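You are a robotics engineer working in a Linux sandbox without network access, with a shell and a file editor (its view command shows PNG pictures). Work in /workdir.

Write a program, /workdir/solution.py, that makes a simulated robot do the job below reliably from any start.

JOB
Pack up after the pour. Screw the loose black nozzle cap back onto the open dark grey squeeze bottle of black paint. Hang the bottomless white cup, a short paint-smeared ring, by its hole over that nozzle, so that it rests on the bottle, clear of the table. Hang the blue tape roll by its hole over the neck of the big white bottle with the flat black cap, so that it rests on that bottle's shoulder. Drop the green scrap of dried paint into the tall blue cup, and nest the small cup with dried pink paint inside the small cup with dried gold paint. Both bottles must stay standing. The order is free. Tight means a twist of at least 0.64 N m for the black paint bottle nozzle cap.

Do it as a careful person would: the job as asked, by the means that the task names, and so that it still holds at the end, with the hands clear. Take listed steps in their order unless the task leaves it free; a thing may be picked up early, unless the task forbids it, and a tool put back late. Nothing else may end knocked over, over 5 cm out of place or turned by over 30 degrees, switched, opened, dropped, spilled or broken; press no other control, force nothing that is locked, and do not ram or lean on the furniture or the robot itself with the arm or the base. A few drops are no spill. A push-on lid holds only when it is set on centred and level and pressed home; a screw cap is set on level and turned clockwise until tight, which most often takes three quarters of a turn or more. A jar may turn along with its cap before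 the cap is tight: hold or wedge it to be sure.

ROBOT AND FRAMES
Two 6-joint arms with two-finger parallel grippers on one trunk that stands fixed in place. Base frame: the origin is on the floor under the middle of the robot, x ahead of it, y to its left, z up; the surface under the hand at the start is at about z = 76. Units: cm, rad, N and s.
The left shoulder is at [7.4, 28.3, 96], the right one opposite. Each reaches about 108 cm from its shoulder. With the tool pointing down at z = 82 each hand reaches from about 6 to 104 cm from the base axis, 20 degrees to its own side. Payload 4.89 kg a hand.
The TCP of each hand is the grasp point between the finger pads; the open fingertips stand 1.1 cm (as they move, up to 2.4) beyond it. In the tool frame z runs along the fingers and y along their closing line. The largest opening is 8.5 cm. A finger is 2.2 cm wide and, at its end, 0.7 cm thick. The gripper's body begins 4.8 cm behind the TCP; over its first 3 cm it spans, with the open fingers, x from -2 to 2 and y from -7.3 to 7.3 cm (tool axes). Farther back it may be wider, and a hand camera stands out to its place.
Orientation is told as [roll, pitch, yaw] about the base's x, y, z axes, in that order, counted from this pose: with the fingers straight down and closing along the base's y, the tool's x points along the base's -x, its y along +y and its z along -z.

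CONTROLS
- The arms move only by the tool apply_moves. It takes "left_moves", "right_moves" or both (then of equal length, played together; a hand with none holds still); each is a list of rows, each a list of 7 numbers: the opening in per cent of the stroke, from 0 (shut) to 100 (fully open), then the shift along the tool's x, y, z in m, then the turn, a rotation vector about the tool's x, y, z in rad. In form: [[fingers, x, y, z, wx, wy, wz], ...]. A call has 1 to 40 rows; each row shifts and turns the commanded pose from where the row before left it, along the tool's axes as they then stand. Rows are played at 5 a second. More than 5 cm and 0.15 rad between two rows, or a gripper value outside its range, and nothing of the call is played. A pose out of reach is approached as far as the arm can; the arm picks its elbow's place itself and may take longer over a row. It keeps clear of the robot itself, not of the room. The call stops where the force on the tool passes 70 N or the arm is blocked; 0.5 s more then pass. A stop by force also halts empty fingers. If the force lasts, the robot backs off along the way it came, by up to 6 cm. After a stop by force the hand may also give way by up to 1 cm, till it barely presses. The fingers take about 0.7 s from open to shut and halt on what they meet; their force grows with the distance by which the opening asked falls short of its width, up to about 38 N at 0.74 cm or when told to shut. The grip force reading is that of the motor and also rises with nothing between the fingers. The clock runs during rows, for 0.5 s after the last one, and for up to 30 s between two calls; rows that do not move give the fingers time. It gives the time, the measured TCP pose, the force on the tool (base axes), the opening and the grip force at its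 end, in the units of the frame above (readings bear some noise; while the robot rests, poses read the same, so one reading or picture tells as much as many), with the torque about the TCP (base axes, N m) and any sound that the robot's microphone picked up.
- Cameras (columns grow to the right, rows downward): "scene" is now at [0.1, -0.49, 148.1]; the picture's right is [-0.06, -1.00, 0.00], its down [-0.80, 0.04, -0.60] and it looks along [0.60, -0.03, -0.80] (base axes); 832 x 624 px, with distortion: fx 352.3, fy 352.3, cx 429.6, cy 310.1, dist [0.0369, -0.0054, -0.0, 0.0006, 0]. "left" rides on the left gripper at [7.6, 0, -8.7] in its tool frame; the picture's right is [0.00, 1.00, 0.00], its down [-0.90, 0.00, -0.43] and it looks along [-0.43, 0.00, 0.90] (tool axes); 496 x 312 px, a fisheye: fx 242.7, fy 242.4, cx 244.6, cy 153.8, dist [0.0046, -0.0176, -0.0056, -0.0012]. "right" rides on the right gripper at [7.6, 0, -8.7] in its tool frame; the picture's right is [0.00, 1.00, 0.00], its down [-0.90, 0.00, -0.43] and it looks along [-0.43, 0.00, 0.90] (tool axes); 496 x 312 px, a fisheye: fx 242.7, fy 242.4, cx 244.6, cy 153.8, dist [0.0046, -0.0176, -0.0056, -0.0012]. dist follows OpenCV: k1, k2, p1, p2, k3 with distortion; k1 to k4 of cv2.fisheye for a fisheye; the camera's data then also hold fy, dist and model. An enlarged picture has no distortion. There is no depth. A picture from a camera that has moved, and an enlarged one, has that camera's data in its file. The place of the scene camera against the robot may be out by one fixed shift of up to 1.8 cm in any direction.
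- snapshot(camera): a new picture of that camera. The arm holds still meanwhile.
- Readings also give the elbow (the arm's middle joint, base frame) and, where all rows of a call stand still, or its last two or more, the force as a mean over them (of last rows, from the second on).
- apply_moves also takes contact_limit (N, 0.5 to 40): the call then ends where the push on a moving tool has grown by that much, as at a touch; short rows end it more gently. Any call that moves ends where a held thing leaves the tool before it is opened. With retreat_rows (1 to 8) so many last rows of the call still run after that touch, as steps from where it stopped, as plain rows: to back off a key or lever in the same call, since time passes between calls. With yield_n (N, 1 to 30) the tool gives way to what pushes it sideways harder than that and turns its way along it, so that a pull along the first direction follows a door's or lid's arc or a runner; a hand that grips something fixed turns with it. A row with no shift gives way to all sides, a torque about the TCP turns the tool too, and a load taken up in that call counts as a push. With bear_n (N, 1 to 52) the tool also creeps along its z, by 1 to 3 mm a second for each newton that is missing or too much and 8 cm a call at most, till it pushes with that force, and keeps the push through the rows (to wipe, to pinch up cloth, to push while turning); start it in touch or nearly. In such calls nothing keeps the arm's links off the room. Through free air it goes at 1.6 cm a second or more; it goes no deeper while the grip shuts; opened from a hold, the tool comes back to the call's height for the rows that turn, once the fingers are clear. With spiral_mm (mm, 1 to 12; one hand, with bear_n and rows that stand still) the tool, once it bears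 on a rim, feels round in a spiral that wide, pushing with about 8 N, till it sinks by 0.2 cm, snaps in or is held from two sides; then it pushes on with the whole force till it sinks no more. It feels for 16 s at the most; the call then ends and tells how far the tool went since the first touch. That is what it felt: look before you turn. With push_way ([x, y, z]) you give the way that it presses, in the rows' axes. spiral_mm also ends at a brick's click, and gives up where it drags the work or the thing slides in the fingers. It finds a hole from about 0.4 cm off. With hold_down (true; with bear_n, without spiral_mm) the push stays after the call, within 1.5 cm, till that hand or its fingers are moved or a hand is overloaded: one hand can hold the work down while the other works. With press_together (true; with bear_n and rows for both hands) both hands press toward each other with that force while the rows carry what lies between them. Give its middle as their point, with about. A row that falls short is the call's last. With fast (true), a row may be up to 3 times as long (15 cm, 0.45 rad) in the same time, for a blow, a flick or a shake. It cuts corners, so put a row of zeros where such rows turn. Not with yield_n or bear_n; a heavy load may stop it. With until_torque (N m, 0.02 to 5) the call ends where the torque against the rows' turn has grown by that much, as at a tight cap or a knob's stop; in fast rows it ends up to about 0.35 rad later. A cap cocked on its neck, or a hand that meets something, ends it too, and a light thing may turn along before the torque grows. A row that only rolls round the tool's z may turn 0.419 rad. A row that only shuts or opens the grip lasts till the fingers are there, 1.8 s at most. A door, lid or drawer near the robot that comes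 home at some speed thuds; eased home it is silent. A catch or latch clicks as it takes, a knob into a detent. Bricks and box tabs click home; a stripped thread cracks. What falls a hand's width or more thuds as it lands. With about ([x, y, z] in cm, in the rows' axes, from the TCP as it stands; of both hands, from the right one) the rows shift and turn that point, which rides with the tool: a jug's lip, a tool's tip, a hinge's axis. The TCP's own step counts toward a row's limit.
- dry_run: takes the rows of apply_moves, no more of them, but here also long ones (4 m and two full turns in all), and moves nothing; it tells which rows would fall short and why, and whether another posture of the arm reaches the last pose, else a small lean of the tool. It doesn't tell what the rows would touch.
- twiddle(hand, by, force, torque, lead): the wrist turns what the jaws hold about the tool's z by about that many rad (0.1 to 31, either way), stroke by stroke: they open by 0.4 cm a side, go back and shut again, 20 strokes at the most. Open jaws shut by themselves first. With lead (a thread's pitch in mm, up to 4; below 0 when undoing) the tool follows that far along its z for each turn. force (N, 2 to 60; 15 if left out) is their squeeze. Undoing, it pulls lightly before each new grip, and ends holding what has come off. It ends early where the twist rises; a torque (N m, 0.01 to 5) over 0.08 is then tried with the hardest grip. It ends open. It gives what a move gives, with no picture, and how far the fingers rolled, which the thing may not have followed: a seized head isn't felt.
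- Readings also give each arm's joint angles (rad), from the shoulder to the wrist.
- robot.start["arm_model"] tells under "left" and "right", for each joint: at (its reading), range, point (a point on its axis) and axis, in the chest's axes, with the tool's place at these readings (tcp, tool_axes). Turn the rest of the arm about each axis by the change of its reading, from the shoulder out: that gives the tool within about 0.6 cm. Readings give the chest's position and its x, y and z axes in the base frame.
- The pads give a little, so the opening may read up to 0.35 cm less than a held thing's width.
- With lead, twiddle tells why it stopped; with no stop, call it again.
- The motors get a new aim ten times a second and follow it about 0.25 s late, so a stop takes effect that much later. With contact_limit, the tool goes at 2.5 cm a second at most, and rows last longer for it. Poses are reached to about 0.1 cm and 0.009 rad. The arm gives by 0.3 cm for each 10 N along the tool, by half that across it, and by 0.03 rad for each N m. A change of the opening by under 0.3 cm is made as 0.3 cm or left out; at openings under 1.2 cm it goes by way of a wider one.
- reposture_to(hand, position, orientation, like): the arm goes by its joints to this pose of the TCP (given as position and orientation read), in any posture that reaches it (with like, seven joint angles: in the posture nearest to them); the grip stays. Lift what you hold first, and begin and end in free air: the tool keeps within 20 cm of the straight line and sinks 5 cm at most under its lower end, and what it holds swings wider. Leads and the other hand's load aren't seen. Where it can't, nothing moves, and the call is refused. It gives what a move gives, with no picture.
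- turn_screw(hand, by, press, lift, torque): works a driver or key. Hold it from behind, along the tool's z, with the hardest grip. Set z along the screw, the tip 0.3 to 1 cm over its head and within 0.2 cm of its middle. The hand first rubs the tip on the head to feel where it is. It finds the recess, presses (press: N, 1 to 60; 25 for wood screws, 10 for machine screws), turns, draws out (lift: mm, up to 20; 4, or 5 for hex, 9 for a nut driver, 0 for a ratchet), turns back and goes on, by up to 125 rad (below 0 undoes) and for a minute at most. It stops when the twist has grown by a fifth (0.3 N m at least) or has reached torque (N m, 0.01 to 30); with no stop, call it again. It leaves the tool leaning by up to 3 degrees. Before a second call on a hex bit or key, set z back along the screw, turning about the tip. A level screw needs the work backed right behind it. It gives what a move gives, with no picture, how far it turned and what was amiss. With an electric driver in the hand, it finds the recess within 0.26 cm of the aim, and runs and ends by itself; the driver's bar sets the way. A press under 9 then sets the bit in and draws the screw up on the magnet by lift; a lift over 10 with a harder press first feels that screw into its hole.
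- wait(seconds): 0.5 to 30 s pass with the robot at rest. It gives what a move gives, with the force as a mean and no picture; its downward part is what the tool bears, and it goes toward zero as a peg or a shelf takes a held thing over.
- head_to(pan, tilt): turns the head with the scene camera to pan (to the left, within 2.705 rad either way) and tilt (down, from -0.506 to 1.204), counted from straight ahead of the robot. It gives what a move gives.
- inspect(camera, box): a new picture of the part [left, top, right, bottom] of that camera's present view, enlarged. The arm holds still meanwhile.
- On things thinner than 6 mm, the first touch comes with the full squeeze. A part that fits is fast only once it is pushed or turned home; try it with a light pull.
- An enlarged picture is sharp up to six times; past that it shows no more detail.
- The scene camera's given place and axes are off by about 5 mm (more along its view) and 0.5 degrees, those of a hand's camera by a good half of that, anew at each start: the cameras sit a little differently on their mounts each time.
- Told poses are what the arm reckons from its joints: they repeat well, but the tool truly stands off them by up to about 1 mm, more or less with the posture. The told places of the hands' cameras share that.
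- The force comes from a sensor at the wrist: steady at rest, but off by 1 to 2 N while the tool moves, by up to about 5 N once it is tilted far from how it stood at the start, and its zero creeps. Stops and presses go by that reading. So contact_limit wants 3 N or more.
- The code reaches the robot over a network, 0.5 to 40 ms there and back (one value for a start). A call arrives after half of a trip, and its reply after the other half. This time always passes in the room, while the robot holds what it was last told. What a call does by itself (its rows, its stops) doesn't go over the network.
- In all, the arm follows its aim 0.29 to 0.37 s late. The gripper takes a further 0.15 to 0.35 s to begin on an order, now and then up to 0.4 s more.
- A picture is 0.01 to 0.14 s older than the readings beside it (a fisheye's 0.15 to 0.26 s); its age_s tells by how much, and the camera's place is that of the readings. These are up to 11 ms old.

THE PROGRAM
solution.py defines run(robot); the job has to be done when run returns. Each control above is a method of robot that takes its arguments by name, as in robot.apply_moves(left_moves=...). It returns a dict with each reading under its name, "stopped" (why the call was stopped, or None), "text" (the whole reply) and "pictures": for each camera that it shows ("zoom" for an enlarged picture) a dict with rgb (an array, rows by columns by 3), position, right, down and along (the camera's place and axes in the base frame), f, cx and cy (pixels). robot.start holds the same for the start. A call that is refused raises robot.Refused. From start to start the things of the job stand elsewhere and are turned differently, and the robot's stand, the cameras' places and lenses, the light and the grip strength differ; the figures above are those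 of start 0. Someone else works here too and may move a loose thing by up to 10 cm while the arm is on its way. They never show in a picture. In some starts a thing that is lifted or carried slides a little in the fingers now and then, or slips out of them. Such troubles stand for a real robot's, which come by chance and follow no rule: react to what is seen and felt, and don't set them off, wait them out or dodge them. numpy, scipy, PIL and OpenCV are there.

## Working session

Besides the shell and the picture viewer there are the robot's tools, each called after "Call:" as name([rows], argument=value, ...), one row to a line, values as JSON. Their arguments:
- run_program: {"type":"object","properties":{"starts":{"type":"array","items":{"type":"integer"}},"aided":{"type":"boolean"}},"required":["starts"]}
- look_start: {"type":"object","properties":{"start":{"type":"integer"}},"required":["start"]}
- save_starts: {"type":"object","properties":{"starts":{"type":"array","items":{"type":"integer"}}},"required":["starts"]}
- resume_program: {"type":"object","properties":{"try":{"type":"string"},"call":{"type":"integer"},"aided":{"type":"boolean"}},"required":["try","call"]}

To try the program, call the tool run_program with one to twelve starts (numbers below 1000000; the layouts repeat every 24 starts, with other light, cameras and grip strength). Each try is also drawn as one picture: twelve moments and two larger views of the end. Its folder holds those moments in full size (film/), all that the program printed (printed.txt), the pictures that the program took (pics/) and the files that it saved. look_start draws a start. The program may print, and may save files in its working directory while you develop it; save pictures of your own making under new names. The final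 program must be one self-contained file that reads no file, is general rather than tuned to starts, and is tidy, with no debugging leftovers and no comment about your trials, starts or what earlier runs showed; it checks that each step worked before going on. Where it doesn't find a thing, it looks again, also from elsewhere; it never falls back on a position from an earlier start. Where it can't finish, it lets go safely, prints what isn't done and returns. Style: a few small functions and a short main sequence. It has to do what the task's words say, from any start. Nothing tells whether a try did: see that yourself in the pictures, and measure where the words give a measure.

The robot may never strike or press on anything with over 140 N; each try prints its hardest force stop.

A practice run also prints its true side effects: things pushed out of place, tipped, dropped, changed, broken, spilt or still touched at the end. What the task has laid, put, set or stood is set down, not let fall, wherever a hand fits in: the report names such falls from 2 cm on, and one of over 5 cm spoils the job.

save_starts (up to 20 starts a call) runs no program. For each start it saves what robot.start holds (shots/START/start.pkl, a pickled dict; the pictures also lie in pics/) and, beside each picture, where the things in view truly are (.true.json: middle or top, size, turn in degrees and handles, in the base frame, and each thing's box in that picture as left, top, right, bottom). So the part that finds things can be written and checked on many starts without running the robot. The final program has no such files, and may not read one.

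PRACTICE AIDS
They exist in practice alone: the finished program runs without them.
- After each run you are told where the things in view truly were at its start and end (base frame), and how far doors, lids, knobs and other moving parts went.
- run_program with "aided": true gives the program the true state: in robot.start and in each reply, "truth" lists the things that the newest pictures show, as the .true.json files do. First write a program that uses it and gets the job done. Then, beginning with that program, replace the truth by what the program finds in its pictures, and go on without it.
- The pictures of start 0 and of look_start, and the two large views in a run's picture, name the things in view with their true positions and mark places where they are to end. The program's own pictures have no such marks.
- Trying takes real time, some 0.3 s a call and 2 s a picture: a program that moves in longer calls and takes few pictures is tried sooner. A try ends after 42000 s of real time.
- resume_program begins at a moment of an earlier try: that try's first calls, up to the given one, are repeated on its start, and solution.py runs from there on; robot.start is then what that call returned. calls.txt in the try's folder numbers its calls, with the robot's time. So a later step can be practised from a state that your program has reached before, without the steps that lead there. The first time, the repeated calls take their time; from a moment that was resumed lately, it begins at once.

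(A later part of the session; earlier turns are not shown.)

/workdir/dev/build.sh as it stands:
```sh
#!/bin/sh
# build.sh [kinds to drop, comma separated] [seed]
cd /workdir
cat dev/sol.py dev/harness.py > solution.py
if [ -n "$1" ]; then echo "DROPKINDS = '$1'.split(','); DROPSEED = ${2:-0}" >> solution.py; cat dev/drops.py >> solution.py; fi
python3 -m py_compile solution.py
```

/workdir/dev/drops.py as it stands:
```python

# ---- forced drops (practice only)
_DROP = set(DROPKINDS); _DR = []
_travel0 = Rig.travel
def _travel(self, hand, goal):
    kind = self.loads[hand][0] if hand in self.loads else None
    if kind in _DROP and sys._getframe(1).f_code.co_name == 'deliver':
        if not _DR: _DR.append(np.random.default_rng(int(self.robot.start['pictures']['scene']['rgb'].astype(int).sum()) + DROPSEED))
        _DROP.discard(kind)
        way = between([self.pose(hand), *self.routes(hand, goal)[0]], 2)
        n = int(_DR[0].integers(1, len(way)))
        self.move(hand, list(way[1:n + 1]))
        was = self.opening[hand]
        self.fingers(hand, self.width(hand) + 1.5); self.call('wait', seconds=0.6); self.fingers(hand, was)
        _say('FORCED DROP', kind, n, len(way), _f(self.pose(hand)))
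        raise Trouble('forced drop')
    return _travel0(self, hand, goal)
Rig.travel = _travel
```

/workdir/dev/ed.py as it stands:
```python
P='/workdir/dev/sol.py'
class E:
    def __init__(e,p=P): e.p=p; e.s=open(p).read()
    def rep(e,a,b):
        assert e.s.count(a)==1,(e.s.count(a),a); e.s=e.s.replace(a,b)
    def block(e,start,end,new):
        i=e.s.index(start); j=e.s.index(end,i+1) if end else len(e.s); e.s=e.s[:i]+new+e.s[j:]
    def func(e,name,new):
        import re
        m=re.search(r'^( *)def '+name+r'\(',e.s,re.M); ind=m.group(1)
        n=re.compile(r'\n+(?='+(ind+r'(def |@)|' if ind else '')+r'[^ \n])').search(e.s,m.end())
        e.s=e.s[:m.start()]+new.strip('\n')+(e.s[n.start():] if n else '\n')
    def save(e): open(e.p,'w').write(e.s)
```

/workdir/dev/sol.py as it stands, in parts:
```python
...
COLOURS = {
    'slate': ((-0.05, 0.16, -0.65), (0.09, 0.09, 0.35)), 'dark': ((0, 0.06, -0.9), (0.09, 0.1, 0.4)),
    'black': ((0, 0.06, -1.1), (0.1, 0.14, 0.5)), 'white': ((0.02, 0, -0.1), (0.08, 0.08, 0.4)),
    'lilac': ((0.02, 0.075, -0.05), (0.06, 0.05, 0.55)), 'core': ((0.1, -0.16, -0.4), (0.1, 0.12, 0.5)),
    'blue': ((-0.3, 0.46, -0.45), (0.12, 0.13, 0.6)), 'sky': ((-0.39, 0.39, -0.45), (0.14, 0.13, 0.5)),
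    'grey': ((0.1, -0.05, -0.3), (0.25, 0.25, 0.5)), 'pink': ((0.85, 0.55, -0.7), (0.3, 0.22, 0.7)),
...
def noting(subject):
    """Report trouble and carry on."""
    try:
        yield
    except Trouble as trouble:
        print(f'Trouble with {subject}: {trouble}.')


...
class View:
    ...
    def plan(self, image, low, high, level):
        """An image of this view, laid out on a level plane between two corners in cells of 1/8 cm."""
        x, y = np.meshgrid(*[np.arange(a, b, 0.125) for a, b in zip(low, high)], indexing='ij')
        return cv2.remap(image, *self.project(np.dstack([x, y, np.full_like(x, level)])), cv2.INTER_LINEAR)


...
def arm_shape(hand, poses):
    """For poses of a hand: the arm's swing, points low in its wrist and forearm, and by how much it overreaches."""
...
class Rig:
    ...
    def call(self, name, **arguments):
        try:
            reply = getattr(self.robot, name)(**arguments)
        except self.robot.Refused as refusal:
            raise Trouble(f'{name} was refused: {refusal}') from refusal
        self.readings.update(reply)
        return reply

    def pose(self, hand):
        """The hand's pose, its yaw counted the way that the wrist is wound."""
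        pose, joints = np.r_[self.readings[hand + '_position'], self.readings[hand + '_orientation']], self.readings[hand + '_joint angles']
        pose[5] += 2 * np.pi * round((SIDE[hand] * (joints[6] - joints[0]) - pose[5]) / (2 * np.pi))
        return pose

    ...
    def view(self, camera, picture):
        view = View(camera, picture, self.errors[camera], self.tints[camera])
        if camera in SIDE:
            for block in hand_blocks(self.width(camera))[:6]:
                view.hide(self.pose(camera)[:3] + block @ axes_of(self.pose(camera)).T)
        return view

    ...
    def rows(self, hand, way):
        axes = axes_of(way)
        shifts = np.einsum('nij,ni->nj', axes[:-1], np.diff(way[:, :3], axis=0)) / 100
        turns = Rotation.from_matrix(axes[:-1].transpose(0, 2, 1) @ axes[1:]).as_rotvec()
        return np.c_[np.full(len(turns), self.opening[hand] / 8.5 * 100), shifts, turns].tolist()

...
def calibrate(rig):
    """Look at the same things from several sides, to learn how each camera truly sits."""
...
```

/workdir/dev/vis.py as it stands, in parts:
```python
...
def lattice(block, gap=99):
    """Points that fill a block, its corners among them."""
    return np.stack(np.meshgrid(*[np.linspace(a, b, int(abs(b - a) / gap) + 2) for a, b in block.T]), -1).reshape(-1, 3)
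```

Call:
run_program(starts=[60,61,62,63,64,65,66,67,68,69,70,71], aided=true)

```text
start 60: the program ran to its end; ended at 325 s after 207 calls; force stops 0; side effects: none; picture: runs/036_start60/film.png
truly, at the start (base frame, cm): black paint bottle middle [50.0, 10.0, 86.4], turned -90.0 degrees; bottomless plastic cup middle [95.0, 10.0, 86.8], turned -90.0 degrees; masking tape middle [45.0, -27.0, 77.2], turned -90.0 degrees; bottle of titanium white acrylic middle [52.0, -10.0, 88.4], turned -90.0 degrees; dried paint skin middle [38.9, 21.9, 76.6], turned 0.0 degrees; blue rinsing cup middle [52.0, 25.0, 81.5], turned -90.0 degrees; used cup with dried pink paint middle [39.0, 2.0, 79.0], turned -90.0 degrees; used cup with dried gold paint middle [39.0, -12.0, 79.0], turned -90.0 degrees; titanium white acrylic cap middle [52.0, -10.0, 100.3], turned -90.0 degrees; black paint bottle nozzle cap middle [49.0, 38.0, 78.3], turned -90.0 degrees
truly, at the end (base frame, cm): black paint bottle middle [49.7, 10.2, 86.4], turned -90.0 degrees; bottomless plastic cup middle [49.7, 10.2, 96.1], turned -91.0 degrees; masking tape middle [52.0, -10.0, 98.2], turned -72.0 degrees; bottle of titanium white acrylic middle [52.0, -10.0, 88.4], turned -90.0 degrees; dried paint skin middle [52.1, 25.4, 77.1], turned 81.0 degrees; blue rinsing cup middle [52.5, 25.2, 81.5], turned -90.0 degrees; used cup with dried pink paint middle [39.0, -11.9, 81.2], turned -107.0 degrees; used cup with dried gold paint middle [39.0, -11.9, 79.0], turned -90.0 degrees; white mixing cup middle [70.0, -56.0, 80.8], turned -90.0 degrees
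truly, parts that move: paint spinner turns from 0 (shut) to 360 (open) degrees: -0 at the start, -0 to -0 on the way, 0 at the end
All done.

start 61: the program ran to its end; ended at 310 s after 202 calls; force stops 0; side effects: none; picture: runs/036_start61/film.png
truly, at the start (base frame, cm): black paint bottle middle [45.0, 0.0, 86.4], turned -90.0 degrees; bottomless plastic cup middle [90.0, 0.0, 86.8], turned -90.0 degrees; masking tape middle [40.0, -37.0, 77.2], turned -90.0 degrees; bottle of titanium white acrylic middle [47.0, -20.0, 88.4], turned -90.0 degrees; dried paint skin middle [33.9, 11.9, 76.6], turned 0.0 degrees; blue rinsing cup middle [47.0, 15.0, 81.5], turned -90.0 degrees; used cup with dried pink paint middle [34.0, -8.0, 79.0], turned -90.0 degrees; used cup with dried gold paint middle [34.0, -22.0, 79.0], turned -90.0 degrees; titanium white acrylic cap middle [47.0, -20.0, 100.3], turned -90.0 degrees
truly, at the end (base frame, cm): black paint bottle middle [44.9, -0.2, 86.4], turned -90.0 degrees; bottomless plastic cup middle [44.9, -0.2, 96.0], turned -100.0 degrees; masking tape middle [47.1, -19.9, 98.2], turned -74.0 degrees; bottle of titanium white acrylic middle [47.0, -20.0, 88.4], turned -90.0 degrees; dried paint skin middle [46.4, 14.8, 77.0], turned 69.0 degrees; blue rinsing cup middle [46.7, 14.8, 81.5], turned -89.0 degrees; used cup with dried pink paint middle [34.0, -22.1, 81.2], turned -105.0 degrees; used cup with dried gold paint middle [34.0, -22.1, 79.0], turned -89.0 degrees; titanium white acrylic cap middle [47.0, -20.0, 100.3], turned -90.0 degrees; white mixing cup middle [65.0, -66.0, 80.8], turned -90.0 degrees
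truly, parts that move: paint spinner turns from 0 (shut) to 360 (open) degrees: -0 at the start, -0 to -0 on the way, 0 at the end
All done.

start 62: the program ran to its end; ended at 321 s after 215 calls; force stops 0; side effects: none; picture: runs/036_start62/film.png
truly, at the start (base frame, cm): black paint bottle middle [40.0, 10.0, 86.4], turned -90.0 degrees; bottomless plastic cup middle [85.0, 10.0, 86.8], turned -90.0 degrees; masking tape middle [35.0, -27.0, 77.2], turned -90.0 degrees; bottle of titanium white acrylic middle [42.0, -10.0, 88.4], turned -90.0 degrees; dried paint skin middle [28.9, 21.9, 76.6], turned 0.0 degrees; blue rinsing cup middle [42.0, 25.0, 81.5], turned -90.0 degrees; used cup with dried pink paint middle [29.0, 2.0, 79.0], turned -90.0 degrees; used cup with dried gold paint middle [29.0, -12.0, 79.0], turned -90.0 degrees; titanium white acrylic cap middle [42.0, -10.0, 100.3], turned -90.0 degrees
truly, at the end (base frame, cm): black paint bottle middle [40.1, 9.8, 86.4], turned -90.0 degrees; bottomless plastic cup middle [40.1, 9.8, 96.0], turned -103.0 degrees; masking tape middle [42.1, -9.9, 98.2], turned -74.0 degrees; bottle of titanium white acrylic middle [42.0, -10.0, 88.4], turned -90.0 degrees; dried paint skin middle [41.3, 24.7, 77.0], turned 90.0 degrees; blue rinsing cup middle [41.6, 24.7, 81.5], turned -89.0 degrees; used cup with dried pink paint middle [29.0, -12.1, 81.1], turned 3.0 degrees; used cup with dried gold paint middle [29.0, -12.1, 79.0], turned -94.0 degrees; white mixing cup middle [60.0, -56.0, 80.8], turned -90.0 degrees; titanium white acrylic cap middle [42.0, -10.0, 100.3], turned -90.0 degrees; wooden stir stick middle [58.0, -67.0, 76.1], turned -8.0 degrees
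truly, parts that move: paint spinner turns from 0 (shut) to 360 (open) degrees: -0 at the start, -0 to -0 on the way, -0 at the end
All done.

start 63: the program ran to its end; ended at 334 s after 211 calls; force stops 0; side effects: none; picture: runs/036_start63/film.png
truly, at the start (base frame, cm): black paint bottle middle [50.0, -5.0, 86.4], turned -90.0 degrees; bottomless plastic cup middle [95.0, -5.0, 86.8], turned -90.0 degrees; masking tape middle [45.0, -42.0, 77.2], turned -90.0 degrees; bottle of titanium white acrylic middle [52.0, -25.0, 88.4], turned -90.0 degrees; dried paint skin middle [38.9, 6.9, 76.6], turned 0.0 degrees; blue rinsing cup middle [52.0, 10.0, 81.5], turned -90.0 degrees; used cup with dried pink paint middle [39.0, -13.0, 79.0], turned -90.0 degrees; used cup with dried gold paint middle [39.0, -27.0, 79.0], turned -90.0 degrees; titanium white acrylic cap middle [52.0, -25.0, 100.3], turned -90.0 degrees
truly, at the end (base frame, cm): black paint bottle middle [49.7, -5.2, 86.4], turned -90.0 degrees; bottomless plastic cup middle [49.7, -5.2, 96.1], turned -113.0 degrees; masking tape middle [52.0, -25.0, 97.9], turned -60.0 degrees; bottle of titanium white acrylic middle [52.0, -25.0, 88.4], turned -90.0 degrees; dried paint skin middle [52.3, 9.8, 77.0], turned 75.0 degrees; blue rinsing cup middle [52.0, 10.0, 81.5], turned -90.0 degrees; used cup with dried pink paint middle [38.9, -27.0, 81.2], turned -107.0 degrees; used cup with dried gold paint middle [38.9, -27.0, 79.0], turned -89.0 degrees; titanium white acrylic cap middle [52.0, -25.0, 100.3], turned -90.0 degrees
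truly, parts that move: paint spinner turns from 0 (shut) to 360 (open) degrees: -0 at the start, -0 to -0 on the way, -0 at the end
All done.

start 64: the program ran to its end; ended at 323 s after 207 calls; force stops 0; side effects: none; picture: runs/036_start64/film.png
truly, at the start (base frame, cm): black paint bottle middle [50.0, 5.0, 86.4], turned -90.0 degrees; bottomless plastic cup middle [95.0, 5.0, 86.8], turned -90.0 degrees; masking tape middle [45.0, -32.0, 77.2], turned -90.0 degrees; bottle of titanium white acrylic middle [52.0, -15.0, 88.4], turned -90.0 degrees; dried paint skin middle [38.9, 16.9, 76.6], turned 0.0 degrees; blue rinsing cup middle [52.0, 20.0, 81.5], turned -90.0 degrees; used cup with dried pink paint middle [39.0, -3.0, 79.0], turned -90.0 degrees; used cup with dried gold paint middle [39.0, -17.0, 79.0], turned -90.0 degrees; titanium white acrylic cap middle [52.0, -15.0, 100.3], turned -90.0 degrees
truly, at the end (base frame, cm): black paint bottle middle [49.9, 5.1, 86.4], turned -90.0 degrees; bottomless plastic cup middle [49.9, 5.0, 96.1], turned -120.0 degrees; masking tape middle [52.0, -15.0, 97.9], turned -60.0 degrees; bottle of titanium white acrylic middle [52.0, -15.0, 88.4], turned -90.0 degrees; dried paint skin middle [52.1, 19.9, 77.0], turned 72.0 degrees; blue rinsing cup middle [52.0, 20.0, 81.5], turned -90.0 degrees; used cup with dried pink paint middle [38.9, -17.1, 81.2], turned -106.0 degrees; used cup with dried gold paint middle [38.9, -17.1, 79.0], turned -89.0 degrees; titanium white acrylic cap middle [52.0, -15.0, 100.3], turned -90.0 degrees
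truly, parts that move: paint spinner turns from 0 (shut) to 360 (open) degrees: -0 at the start, -0 to -0 on the way, 0 at the end
All done.

start 65: the program ran to its end; ended at 317 s after 204 calls; force stops 0; side effects: none; picture: runs/036_start65/film.png
truly, at the start (base frame, cm): black paint bottle middle [45.0, 15.0, 86.4], turned -90.0 degrees; bottomless plastic cup middle [90.0, 15.0, 86.8], turned -90.0 degrees; masking tape middle [40.0, -22.0, 77.2], turned -90.0 degrees; bottle of titanium white acrylic middle [47.0, -5.0, 88.4], turned -90.0 degrees; dried paint skin middle [33.9, 26.9, 76.6], turned 0.0 degrees; blue rinsing cup middle [47.0, 30.0, 81.5], turned -90.0 degrees; used cup with dried pink paint middle [34.0, 7.0, 79.0], turned -90.0 degrees; used cup with dried gold paint middle [34.0, -7.0, 79.0], turned -90.0 degrees; titanium white acrylic cap middle [47.0, -5.0, 100.3], turned -90.0 degrees
truly, at the end (base frame, cm): black paint bottle middle [45.1, 14.9, 86.4], turned -91.0 degrees; bottomless plastic cup middle [45.1, 14.9, 96.1], turned -86.0 degrees; masking tape middle [47.0, -5.0, 98.2], turned -73.0 degrees; bottle of titanium white acrylic middle [47.0, -5.0, 88.4], turned -90.0 degrees; dried paint skin middle [47.1, 29.9, 77.0], turned 89.0 degrees; blue rinsing cup middle [46.9, 29.9, 81.5], turned -90.0 degrees; used cup with dried pink paint middle [33.9, -7.0, 81.2], turned -106.0 degrees; used cup with dried gold paint middle [33.9, -7.0, 79.0], turned -90.0 degrees; black paint bottle nozzle cap middle [45.1, 14.9, 97.9], turned -29.0 degrees; white mixing cup middle [65.0, -51.0, 80.8], turned -90.0 degrees
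truly, parts that move: paint spinner turns from 0 (shut) to 360 (open) degrees: -0 at the start, -0 to -0 on the way, 0 at the end
All done.

start 66: the program ran to its end; ended at 328 s after 218 calls; force stops 0; side effects: none; picture: runs/036_start66/film.png
truly, at the start (base frame, cm): black paint bottle middle [50.0, 10.0, 86.4], turned -90.0 degrees; bottomless plastic cup middle [95.0, 10.0, 86.8], turned -90.0 degrees; masking tape middle [45.0, -27.0, 77.2], turned -90.0 degrees; bottle of titanium white acrylic middle [52.0, -10.0, 88.4], turned -90.0 degrees; dried paint skin middle [38.9, 21.9, 76.6], turned 0.0 degrees; blue rinsing cup middle [52.0, 25.0, 81.5], turned -90.0 degrees; used cup with dried pink paint middle [39.0, 2.0, 79.0], turned -90.0 degrees; used cup with dried gold paint middle [39.0, -12.0, 79.0], turned -90.0 degrees; titanium white acrylic cap middle [52.0, -10.0, 100.3], turned -90.0 degrees; black paint bottle nozzle cap middle [49.0, 38.0, 78.3], turned -90.0 degrees
truly, at the end (base frame, cm): black paint bottle middle [50.2, 9.9, 86.4], turned -90.0 degrees; bottomless plastic cup middle [50.1, 9.9, 96.0], turned -93.0 degrees; masking tape middle [52.0, -10.0, 98.1], turned -81.0 degrees; bottle of titanium white acrylic middle [52.0, -10.0, 88.4], turned -90.0 degrees; dried paint skin middle [51.2, 26.2, 77.6], turned 53.0 degrees; blue rinsing cup middle [52.2, 25.3, 81.5], turned -90.0 degrees; used cup with dried pink paint middle [39.1, -12.0, 81.1], turned -107.0 degrees; used cup with dried gold paint middle [39.1, -12.0, 79.0], turned -84.0 degrees
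truly, parts that move: paint spinner turns from 0 (shut) to 360 (open) degrees: -0 at the start, -0 to -0 on the way, -0 at the end
All done.

start 67: the program ran to its end; ended at 328 s after 210 calls; force stops 0; side effects: none; picture: runs/036_start67/film.png
truly, at the start (base frame, cm): black paint bottle middle [45.0, 10.0, 86.4], turned -90.0 degrees; bottomless plastic cup middle [90.0, 10.0, 86.8], turned -90.0 degrees; masking tape middle [40.0, -27.0, 77.2], turned -90.0 degrees; bottle of titanium white acrylic middle [47.0, -10.0, 88.4], turned -90.0 degrees; dried paint skin middle [33.9, 21.9, 76.6], turned 0.0 degrees; blue rinsing cup middle [47.0, 25.0, 81.5], turned -90.0 degrees; used cup with dried pink paint middle [34.0, 2.0, 79.0], turned -90.0 degrees; used cup with dried gold paint middle [34.0, -12.0, 79.0], turned -90.0 degrees; titanium white acrylic cap middle [47.0, -10.0, 100.3], turned -90.0 degrees
truly, at the end (base frame, cm): black paint bottle middle [44.8, 9.9, 86.4], turned -90.0 degrees; bottomless plastic cup middle [44.8, 9.9, 96.0], turned -157.0 degrees; masking tape middle [47.0, -10.0, 97.9], turned -60.0 degrees; bottle of titanium white acrylic middle [47.0, -10.0, 88.4], turned -90.0 degrees; dried paint skin middle [46.6, 25.2, 77.0], turned 77.0 degrees; blue rinsing cup middle [47.0, 25.0, 81.5], turned -90.0 degrees; used cup with dried pink paint middle [34.0, -12.1, 81.1], turned -108.0 degrees; used cup with dried gold paint middle [34.0, -12.1, 79.0], turned -87.0 degrees; white mixing cup middle [65.0, -56.0, 80.8], turned -90.0 degrees; titanium white acrylic cap middle [47.0, -10.0, 100.3], turned -90.0 degrees
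truly, parts that move: paint spinner turns from 0 (shut) to 360 (open) degrees: -0 at the start, -0 to -0 on the way, -0 at the end
All done.

start 68: the program ran to its end; ended at 317 s after 202 calls; force stops 0; side effects: none; picture: runs/036_start68/film.png
truly, at the start (base frame, cm): black paint bottle middle [45.0, 0.0, 86.4], turned -90.0 degrees; bottomless plastic cup middle [90.0, 0.0, 86.8], turned -90.0 degrees; masking tape middle [40.0, -37.0, 77.2], turned -90.0 degrees; bottle of titanium white acrylic middle [47.0, -20.0, 88.4], turned -90.0 degrees; dried paint skin middle [33.9, 11.9, 76.6], turned 0.0 degrees; blue rinsing cup middle [47.0, 15.0, 81.5], turned -90.0 degrees; used cup with dried pink paint middle [34.0, -8.0, 79.0], turned -90.0 degrees; used cup with dried gold paint middle [34.0, -22.0, 79.0], turned -90.0 degrees; titanium white acrylic cap middle [47.0, -20.0, 100.3], turned -90.0 degrees
truly, at the end (base frame, cm): black paint bottle middle [45.1, -0.1, 86.4], turned -90.0 degrees; bottomless plastic cup middle [45.1, -0.1, 96.0], turned -109.0 degrees; masking tape middle [47.0, -20.0, 98.1], turned -78.0 degrees; bottle of titanium white acrylic middle [47.0, -20.0, 88.4], turned -90.0 degrees; dried paint skin middle [47.0, 15.0, 77.0], turned 61.0 degrees; blue rinsing cup middle [47.0, 15.0, 81.5], turned -90.0 degrees; used cup with dried pink paint middle [34.0, -22.1, 81.1], turned -107.0 degrees; used cup with dried gold paint middle [34.0, -22.1, 79.0], turned -87.0 degrees; titanium white acrylic cap middle [47.0, -20.0, 100.3], turned -90.0 degrees; white mixing cup middle [65.0, -66.0, 80.8], turned -90.0 degrees
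truly, parts that move: paint spinner turns from 0 (shut) to 360 (open) degrees: -0 at the start, -0 to -0 on the way, -0 at the end
All done.

start 69: the program ran to its end; ended at 320 s after 203 calls; force stops 0; side effects: none; picture: runs/036_start69/film.png
truly, at the start (base frame, cm): black paint bottle middle [45.0, 10.0, 86.4], turned -90.0 degrees; bottomless plastic cup middle [90.0, 10.0, 86.8], turned -90.0 degrees; masking tape middle [40.0, -27.0, 77.2], turned -90.0 degrees; bottle of titanium white acrylic middle [47.0, -10.0, 88.4], turned -90.0 degrees; dried paint skin middle [33.9, 21.9, 76.6], turned 0.0 degrees; blue rinsing cup middle [47.0, 25.0, 81.5], turned -90.0 degrees; used cup with dried pink paint middle [34.0, 2.0, 79.0], turned -90.0 degrees; used cup with dried gold paint middle [34.0, -12.0, 79.0], turned -90.0 degrees; titanium white acrylic cap middle [47.0, -10.0, 100.3], turned -90.0 degrees
truly, at the end (base frame, cm): black paint bottle middle [45.0, 10.0, 86.4], turned -89.0 degrees; bottomless plastic cup middle [45.0, 10.0, 96.0], turned -152.0 degrees; masking tape middle [47.0, -10.0, 98.2], turned -75.0 degrees; bottle of titanium white acrylic middle [47.0, -10.0, 88.4], turned -90.0 degrees; dried paint skin middle [46.4, 25.1, 77.0], turned 62.0 degrees; blue rinsing cup middle [46.6, 24.9, 81.5], turned -90.0 degrees; used cup with dried pink paint middle [34.1, -12.0, 81.1], turned -106.0 degrees; used cup with dried gold paint middle [34.1, -12.0, 79.0], turned -88.0 degrees; white mixing cup middle [65.0, -56.0, 80.8], turned -90.0 degrees; titanium white acrylic cap middle [47.0, -10.0, 100.3], turned -90.0 degrees
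truly, parts that move: paint spinner turns from 0 (shut) to 360 (open) degrees: -0 at the start, -0 to -0 on the way, 0 at the end
All done.

start 70: the program ran to its end; ended at 312 s after 202 calls; force stops 0; side effects: none; picture: runs/036_start70/film.png
truly, at the start (base frame, cm): black paint bottle middle [45.0, 0.0, 86.4], turned -90.0 degrees; bottomless plastic cup middle [90.0, 0.0, 86.8], turned -90.0 degrees; masking tape middle [40.0, -37.0, 77.2], turned -90.0 degrees; bottle of titanium white acrylic middle [47.0, -20.0, 88.4], turned -90.0 degrees; dried paint skin middle [33.9, 11.9, 76.6], turned 0.0 degrees; blue rinsing cup middle [47.0, 15.0, 81.5], turned -90.0 degrees; used cup with dried pink paint middle [34.0, -8.0, 79.0], turned -90.0 degrees; used cup with dried gold paint middle [34.0, -22.0, 79.0], turned -90.0 degrees; titanium white acrylic cap middle [47.0, -20.0, 100.3], turned -90.0 degrees; black paint bottle nozzle cap middle [44.0, 28.0, 78.3], turned -90.0 degrees
truly, at the end (base frame, cm): black paint bottle middle [45.0, -0.1, 86.4], turned -90.0 degrees; bottomless plastic cup middle [45.0, -0.1, 96.1], turned -105.0 degrees; masking tape middle [47.0, -20.0, 97.9], turned -60.0 degrees; bottle of titanium white acrylic middle [47.0, -20.0, 88.4], turned -90.0 degrees; dried paint skin middle [47.0, 15.0, 77.0], turned 75.0 degrees; blue rinsing cup middle [46.9, 15.1, 81.5], turned -90.0 degrees; used cup with dried pink paint middle [34.0, -22.0, 81.2], turned -104.0 degrees; used cup with dried gold paint middle [34.0, -22.0, 79.0], turned -87.0 degrees; titanium white acrylic cap middle [47.0, -20.0, 100.3], turned -90.0 degrees; white mixing cup middle [65.0, -66.0, 80.8], turned -90.0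 degrees
truly, parts that move: paint spinner turns from 0 (shut) to 360 (open) degrees: -0 at the start, -0 to -0 on the way, 0 at the end
All done.

start 71: the program ran to its end; ended at 330 s after 211 calls; force stops 0; side effects: none; picture: runs/036_start71/film.png
truly, at the start (base frame, cm): black paint bottle middle [55.0, 15.0, 86.4], turned -90.0 degrees; bottomless plastic cup middle [100.0, 15.0, 86.8], turned -90.0 degrees; masking tape middle [50.0, -22.0, 77.2], turned -90.0 degrees; bottle of titanium white acrylic middle [57.0, -5.0, 88.4], turned -90.0 degrees; dried paint skin middle [43.9, 26.9, 76.6], turned 0.0 degrees; blue rinsing cup middle [57.0, 30.0, 81.5], turned -90.0 degrees; used cup with dried pink paint middle [44.0, 7.0, 79.0], turned -90.0 degrees; used cup with dried gold paint middle [44.0, -7.0, 79.0], turned -90.0 degrees; titanium white acrylic cap middle [57.0, -5.0, 100.3], turned -90.0 degrees; black paint bottle nozzle cap middle [54.0, 43.0, 78.3], turned -90.0 degrees
truly, at the end (base frame, cm): black paint bottle middle [55.2, 15.1, 86.4], turned -91.0 degrees; bottomless plastic cup middle [55.2, 15.1, 96.0], turned -91.0 degrees; masking tape middle [57.0, -5.0, 98.2], turned -74.0 degrees; bottle of titanium white acrylic middle [57.0, -5.0, 88.4], turned -90.0 degrees; dried paint skin middle [56.7, 30.1, 77.0], turned 76.0 degrees; blue rinsing cup middle [57.0, 30.0, 81.5], turned -90.0 degrees; used cup with dried pink paint middle [44.0, -6.8, 81.1], turned -93.0 degrees; used cup with dried gold paint middle [44.0, -6.8, 79.0], turned -93.0 degrees; black paint bottle nozzle cap middle [55.2, 15.1, 97.9], turned -30.0 degrees
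truly, parts that move: paint spinner turns from 0 (shut) to 360 (open) degrees: -0 at the start, -0 to -0 on the way, 0 at the end
All done.
```

```bash
cd /workdir; python3 dev/story.py 'runs/036_*' | cut -c1-170; for d in runs/036_*; do grep -h -A1 "twiddle\|twist left" $d/log.txt | grep -i "torque" | sed 's/.*F \[/F [/' | cut -c1-150 | head -1; done; grep -c "held" runs/036_start60/log.txt; grep -h "^ *held" runs/036_*/log.txt | awk '{print $(NF-4),$(NF-3),$(NF-2),$NF}' | tr -d '[]' | awk '{e=sqrt($1*$1+$2*$2); if(e>0.25) print}' | head
```

```text
== runs/036_start60 real 444 cpu 19 robot 324.8
== runs/036_start61 real 409 cpu 19 robot 309.7
== runs/036_start62 real 440 cpu 21 robot 321.4
== runs/036_start63 real 456 cpu 19 robot 333.6
== runs/036_start64 real 437 cpu 19 robot 322.8
== runs/036_start65 real 429 cpu 18 robot 317.4
== runs/036_start66 real 423 cpu 20 robot 328.1
== runs/036_start67 real 470 cpu 19 robot 327.8
== runs/036_start68 real 431 cpu 18 robot 316.9
== runs/036_start69 real 422 cpu 19 robot 319.6
== runs/036_start70 real 434 cpu 19 robot 311.6
== runs/036_start71 real 435 cpu 19 robot 330.1
F [-0.2, -0.4, 0.5] the twist at the wrist rose to the torque asked for fingers rolled: 4.52 strokes: 4 stopped: the twist at the wrist rose to the to
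F [-0.2, -0.1, -0.1] the twist at the wrist rose to the torque asked for fingers rolled: 4.328 strokes: 4 stopped: the twist at the wrist rose to the 
F [-0.2, -0.2, -0.5] the twist at the wrist rose to the torque asked for fingers rolled: 4.363 strokes: 4 stopped: the twist at the wrist rose to the 
F [-0.1, 0.1, -0.1] the twist at the wrist rose to the torque asked for fingers rolled: 4.485 strokes: 4 stopped: the twist at the wrist rose to the t
F [0.0, 0.4, 0.5] the twist at the wrist rose to the torque asked for fingers rolled: 4.363 strokes: 4 stopped: the twist at the wrist rose to the tor
F [-0.2, -0.3, -0.6] the twist at the wrist rose to the torque asked for fingers rolled: 4.311 strokes: 4 stopped: the twist at the wrist rose to the 
F [0.0, -0.5, 0.0] the twist at the wrist rose to the torque asked for fingers rolled: 4.608 strokes: 4 stopped: the twist at the wrist rose to the to
F [0.1, 0.3, 0.6] the twist at the wrist rose to the torque asked for fingers rolled: 4.59 strokes: 4 stopped: the twist at the wrist rose to the torq
F [-0.4, 0.4, 0.1] the twist at the wrist rose to the torque asked for fingers rolled: 4.311 strokes: 4 stopped: the twist at the wrist rose to the to
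F [-0.3, -0.3, -0.2] the twist at the wrist rose to the torque asked for fingers rolled: 4.608 strokes: 4 stopped: the twist at the wrist rose to the 
F [0.5, 0.5, -0.2] the twist at the wrist rose to the torque asked for fingers rolled: 4.398 strokes: 4 stopped: the twist at the wrist rose to the to
F [0.4, -0.5, 0.1] the twist at the wrist rose to the torque asked for fingers rolled: 4.328 strokes: 4 stopped: the twist at the wrist rose to the to
5
-0.34 0.13 -0.03 90/0
-0.34 0.12 0.03 90/0
-0.23 0.28 0.17 2/4
-0.32 0.07 -0.03 90/0
-0.43 0.00 -0.05 90/0
-0.36 0.12 -0.03 90/0
-0.27 0.09 -0.01 90/0
0.30 -0.11 -0.27 3/2
```

View /workdir/runs/036_start66/film.png

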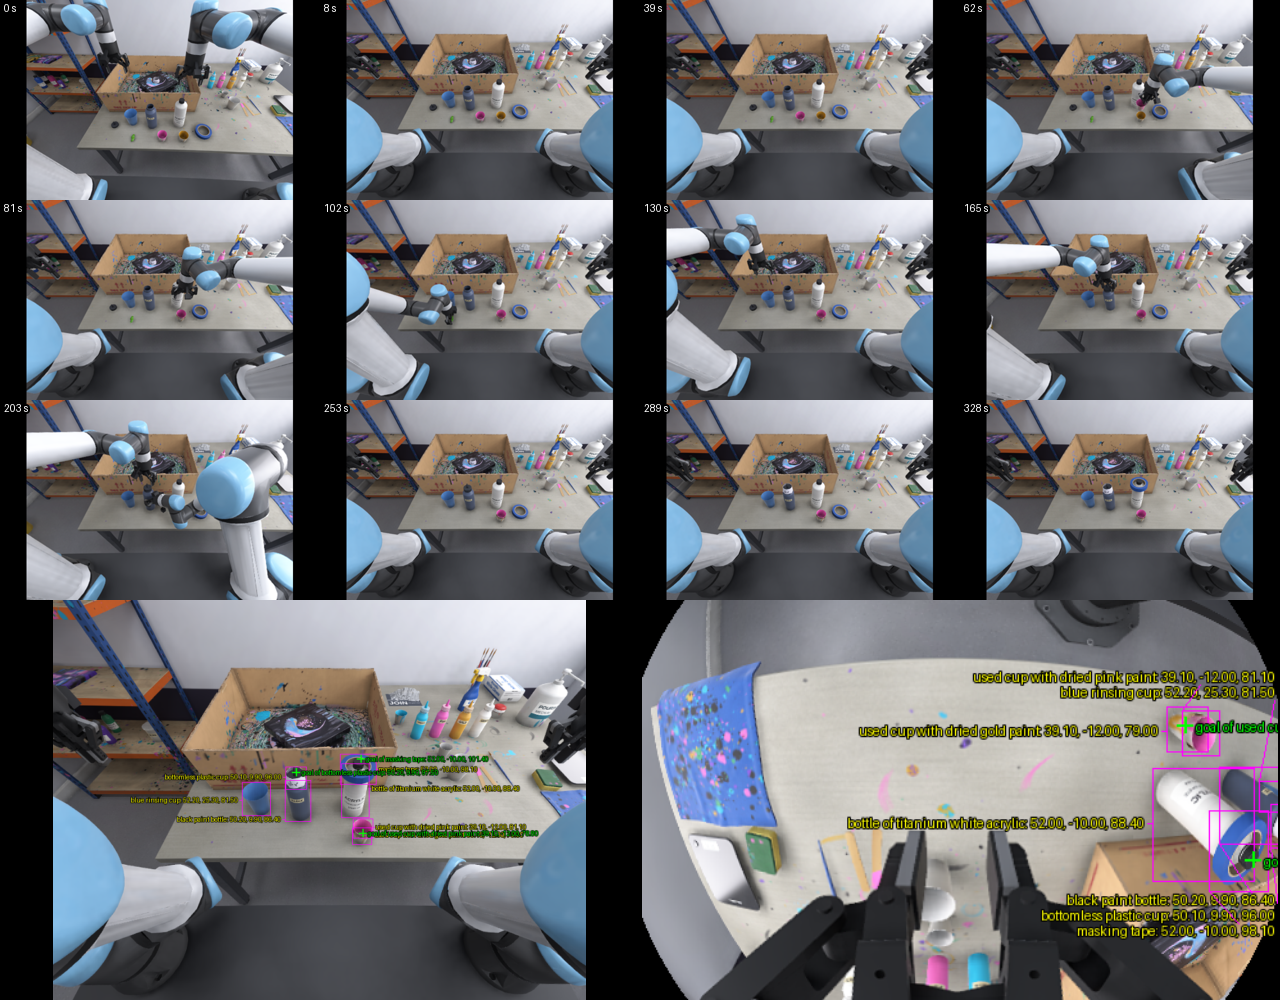

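```bash
cd /workdir && for d in runs/020_* runs/023_* runs/024_* runs/028_* runs/031_*; do n=$(grep -c "left the tool" $d/printed.txt); [ $n -gt 0 ] && echo -n "${d#runs/}:$n($(grep "left the tool" $d/printed.txt | grep -o -E "cap|ring|pink|tape|scrap" | uniq | tr '\n' ',')) "; done; echo; awk 'length>120{print FILENAME":"FNR": "length}' dev/sol.py; python3 -m pyflakes dev/sol.py 2>&1 | head; python3 -m pycodestyle --version 2>&1 | head -1
```

```text
020_start17:1(ring,) 020_start18:1(ring,) 020_start19:1(ring,) 020_start20:1(ring,) 020_start22:1(cap,) 023_start29:1(scrap,) 024_start34:1(scrap,) 024_start41:1(ring,) 024_start42:1() 031_start56:2(ring,) 031_start57:6(scrap,ring,) 031_start58:1(cap,) 
dev/sol.py:129: 122
dev/sol.py:340: 121
dev/sol.py:426: 121
dev/sol.py:492: 140
dev/sol.py:529: 138
dev/sol.py:579: 127
dev/sol.py:956: 123
python3.13: No module named pyflakes
python3.13: No module named pycodestyle
```

```bash
cd /workdir && python3 - <<'E'
import sys; sys.path.insert(0,'dev')
from ed import E
e=E()
e.rep("""    return pose[:3] + z[:, None] * pose[3:] + r[:, None] * (np.cos(turn) * side + np.sin(turn) * np.cross(pose[3:], side))
""","""    outward = np.cos(turn) * side + np.sin(turn) * np.cross(pose[3:], side)
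    return pose[:3] + z[:, None] * pose[3:] + r[:, None] * outward
""")
e.rep("""            matches.append((0.6 * np.exp(-miss / 2), np.r_[(spans.min(0) + spans.max(0)) / 2 @ axes, level, axes[0], 0]))
""","""            middle = (spans.min(0) + spans.max(0)) / 2 @ axes
            matches.append((0.6 * np.exp(-miss / 2), np.r_[middle, level, axes[0], 0]))
""")
e.rep("""    low, high, (middle, spread) = np.subtract(low, 3), np.add(high, 3), COLOURS['green']
    green = (((view.plan(view.colour, low, high, level) - middle) / spread) ** 2).sum(2) < 6
""","""    low, high, (colour, spread) = np.subtract(low, 3), np.add(high, 3), COLOURS['green']
    green = (((view.plan(view.colour, low, high, level) - colour) / spread) ** 2).sum(2) < 6
""")
e.rep("""def hand_blocks(width):""","""def lattice(low, high):
    \"\"\"Points that fill a block between two corners.\"\"\"
    ticks = [np.linspace(a, b, int(abs(b - a) / 3.5) + 2) for a, b in zip(low, high)]
    return np.stack(np.meshgrid(*ticks), -1).reshape(-1, 3)


def hand_blocks(width):""")
e.rep("""    return [np.stack(np.meshgrid(*[np.linspace(a, b, int(abs(b - a) / 3.5) + 2) for a, b in block.T]), -1).reshape(-1, 3)
            for block in np.vstack([finger, finger * [1, -1, 1], body])]
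""","""    return [lattice(*block) for block in np.vstack([finger, finger * [1, -1, 1], body])]
""")
e.rep("""        pose, joints = np.r_[self.readings[hand + '_position'], self.readings[hand + '_orientation']], self.readings[hand + '_joint angles']
""","""        pose = np.r_[self.readings[hand + '_position'], self.readings[hand + '_orientation']]
        joints = self.readings[hand + '_joint angles']
""")
e.rep("""        for i in range(0, len(rows), 40):
            stop = self.call('apply_moves', **{hand + '_moves': rows[i:i + 40]}, **({'contact_limit': touch} if touch else {}))['stopped']
""","""        limit = {'contact_limit': touch} if touch else {}
        for i in range(0, len(rows), 40):
            stop = self.call('apply_moves', **{hand + '_moves': rows[i:i + 40]}, **limit)['stopped']
""")
e.rep("""                cost += np.linalg.norm(np.diff(way[:, :3], axis=0, prepend=way[:1, :3]), axis=1) + 10 * arm_shape(hand, way)[2]
""","""                cost += np.linalg.norm(np.diff(way[:, :3], axis=0, prepend=way[:1, :3]), axis=1)
                cost += 10 * arm_shape(hand, way)[2]
""")
e.rep('''"""Set the load on the table: a tall one unturned, another as upright as can be, else with its top toward the robot."""''',
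      '''"""Set the load on the table: a tall one unturned, another as upright as can be or with its top to the robot."""''')
e.rep("""        calibrate(rig)
        for kind, goal""","""        with noting('the cameras'):
            calibrate(rig)
        for kind, goal""")
e.save()
E
awk 'length>120{print FNR": "length}' dev/sol.py; sh dev/build.sh; python3 - <<'E'
import ast,re
s=open('/workdir/dev/sol.py').read(); t=ast.parse(s)
names=[n.name for n in ast.walk(t) if isinstance(n,(ast.FunctionDef,ast.ClassDef))]+[x.id for n in t.body if isinstance(n,ast.Assign) for tt in n.targets for x in ast.walk(tt) if isinstance(x,ast.Name)]
print([n for n in names if len(re.findall(r'\b'+n+r'\b',s))<2])
print(sorted([(n.end_lineno-n.lineno+1,n.name) for n in ast.walk(t) if isinstance(n,ast.FunctionDef)])[-8:])
E
```

```text
['__missing__']
[(18, 'routes'), (19, 'adjust'), (19, 'free_hands'), (19, 'search'), (20, 'arrived'), (21, 'deliver'), (21, 'survey'), (27, 'approach')]
```

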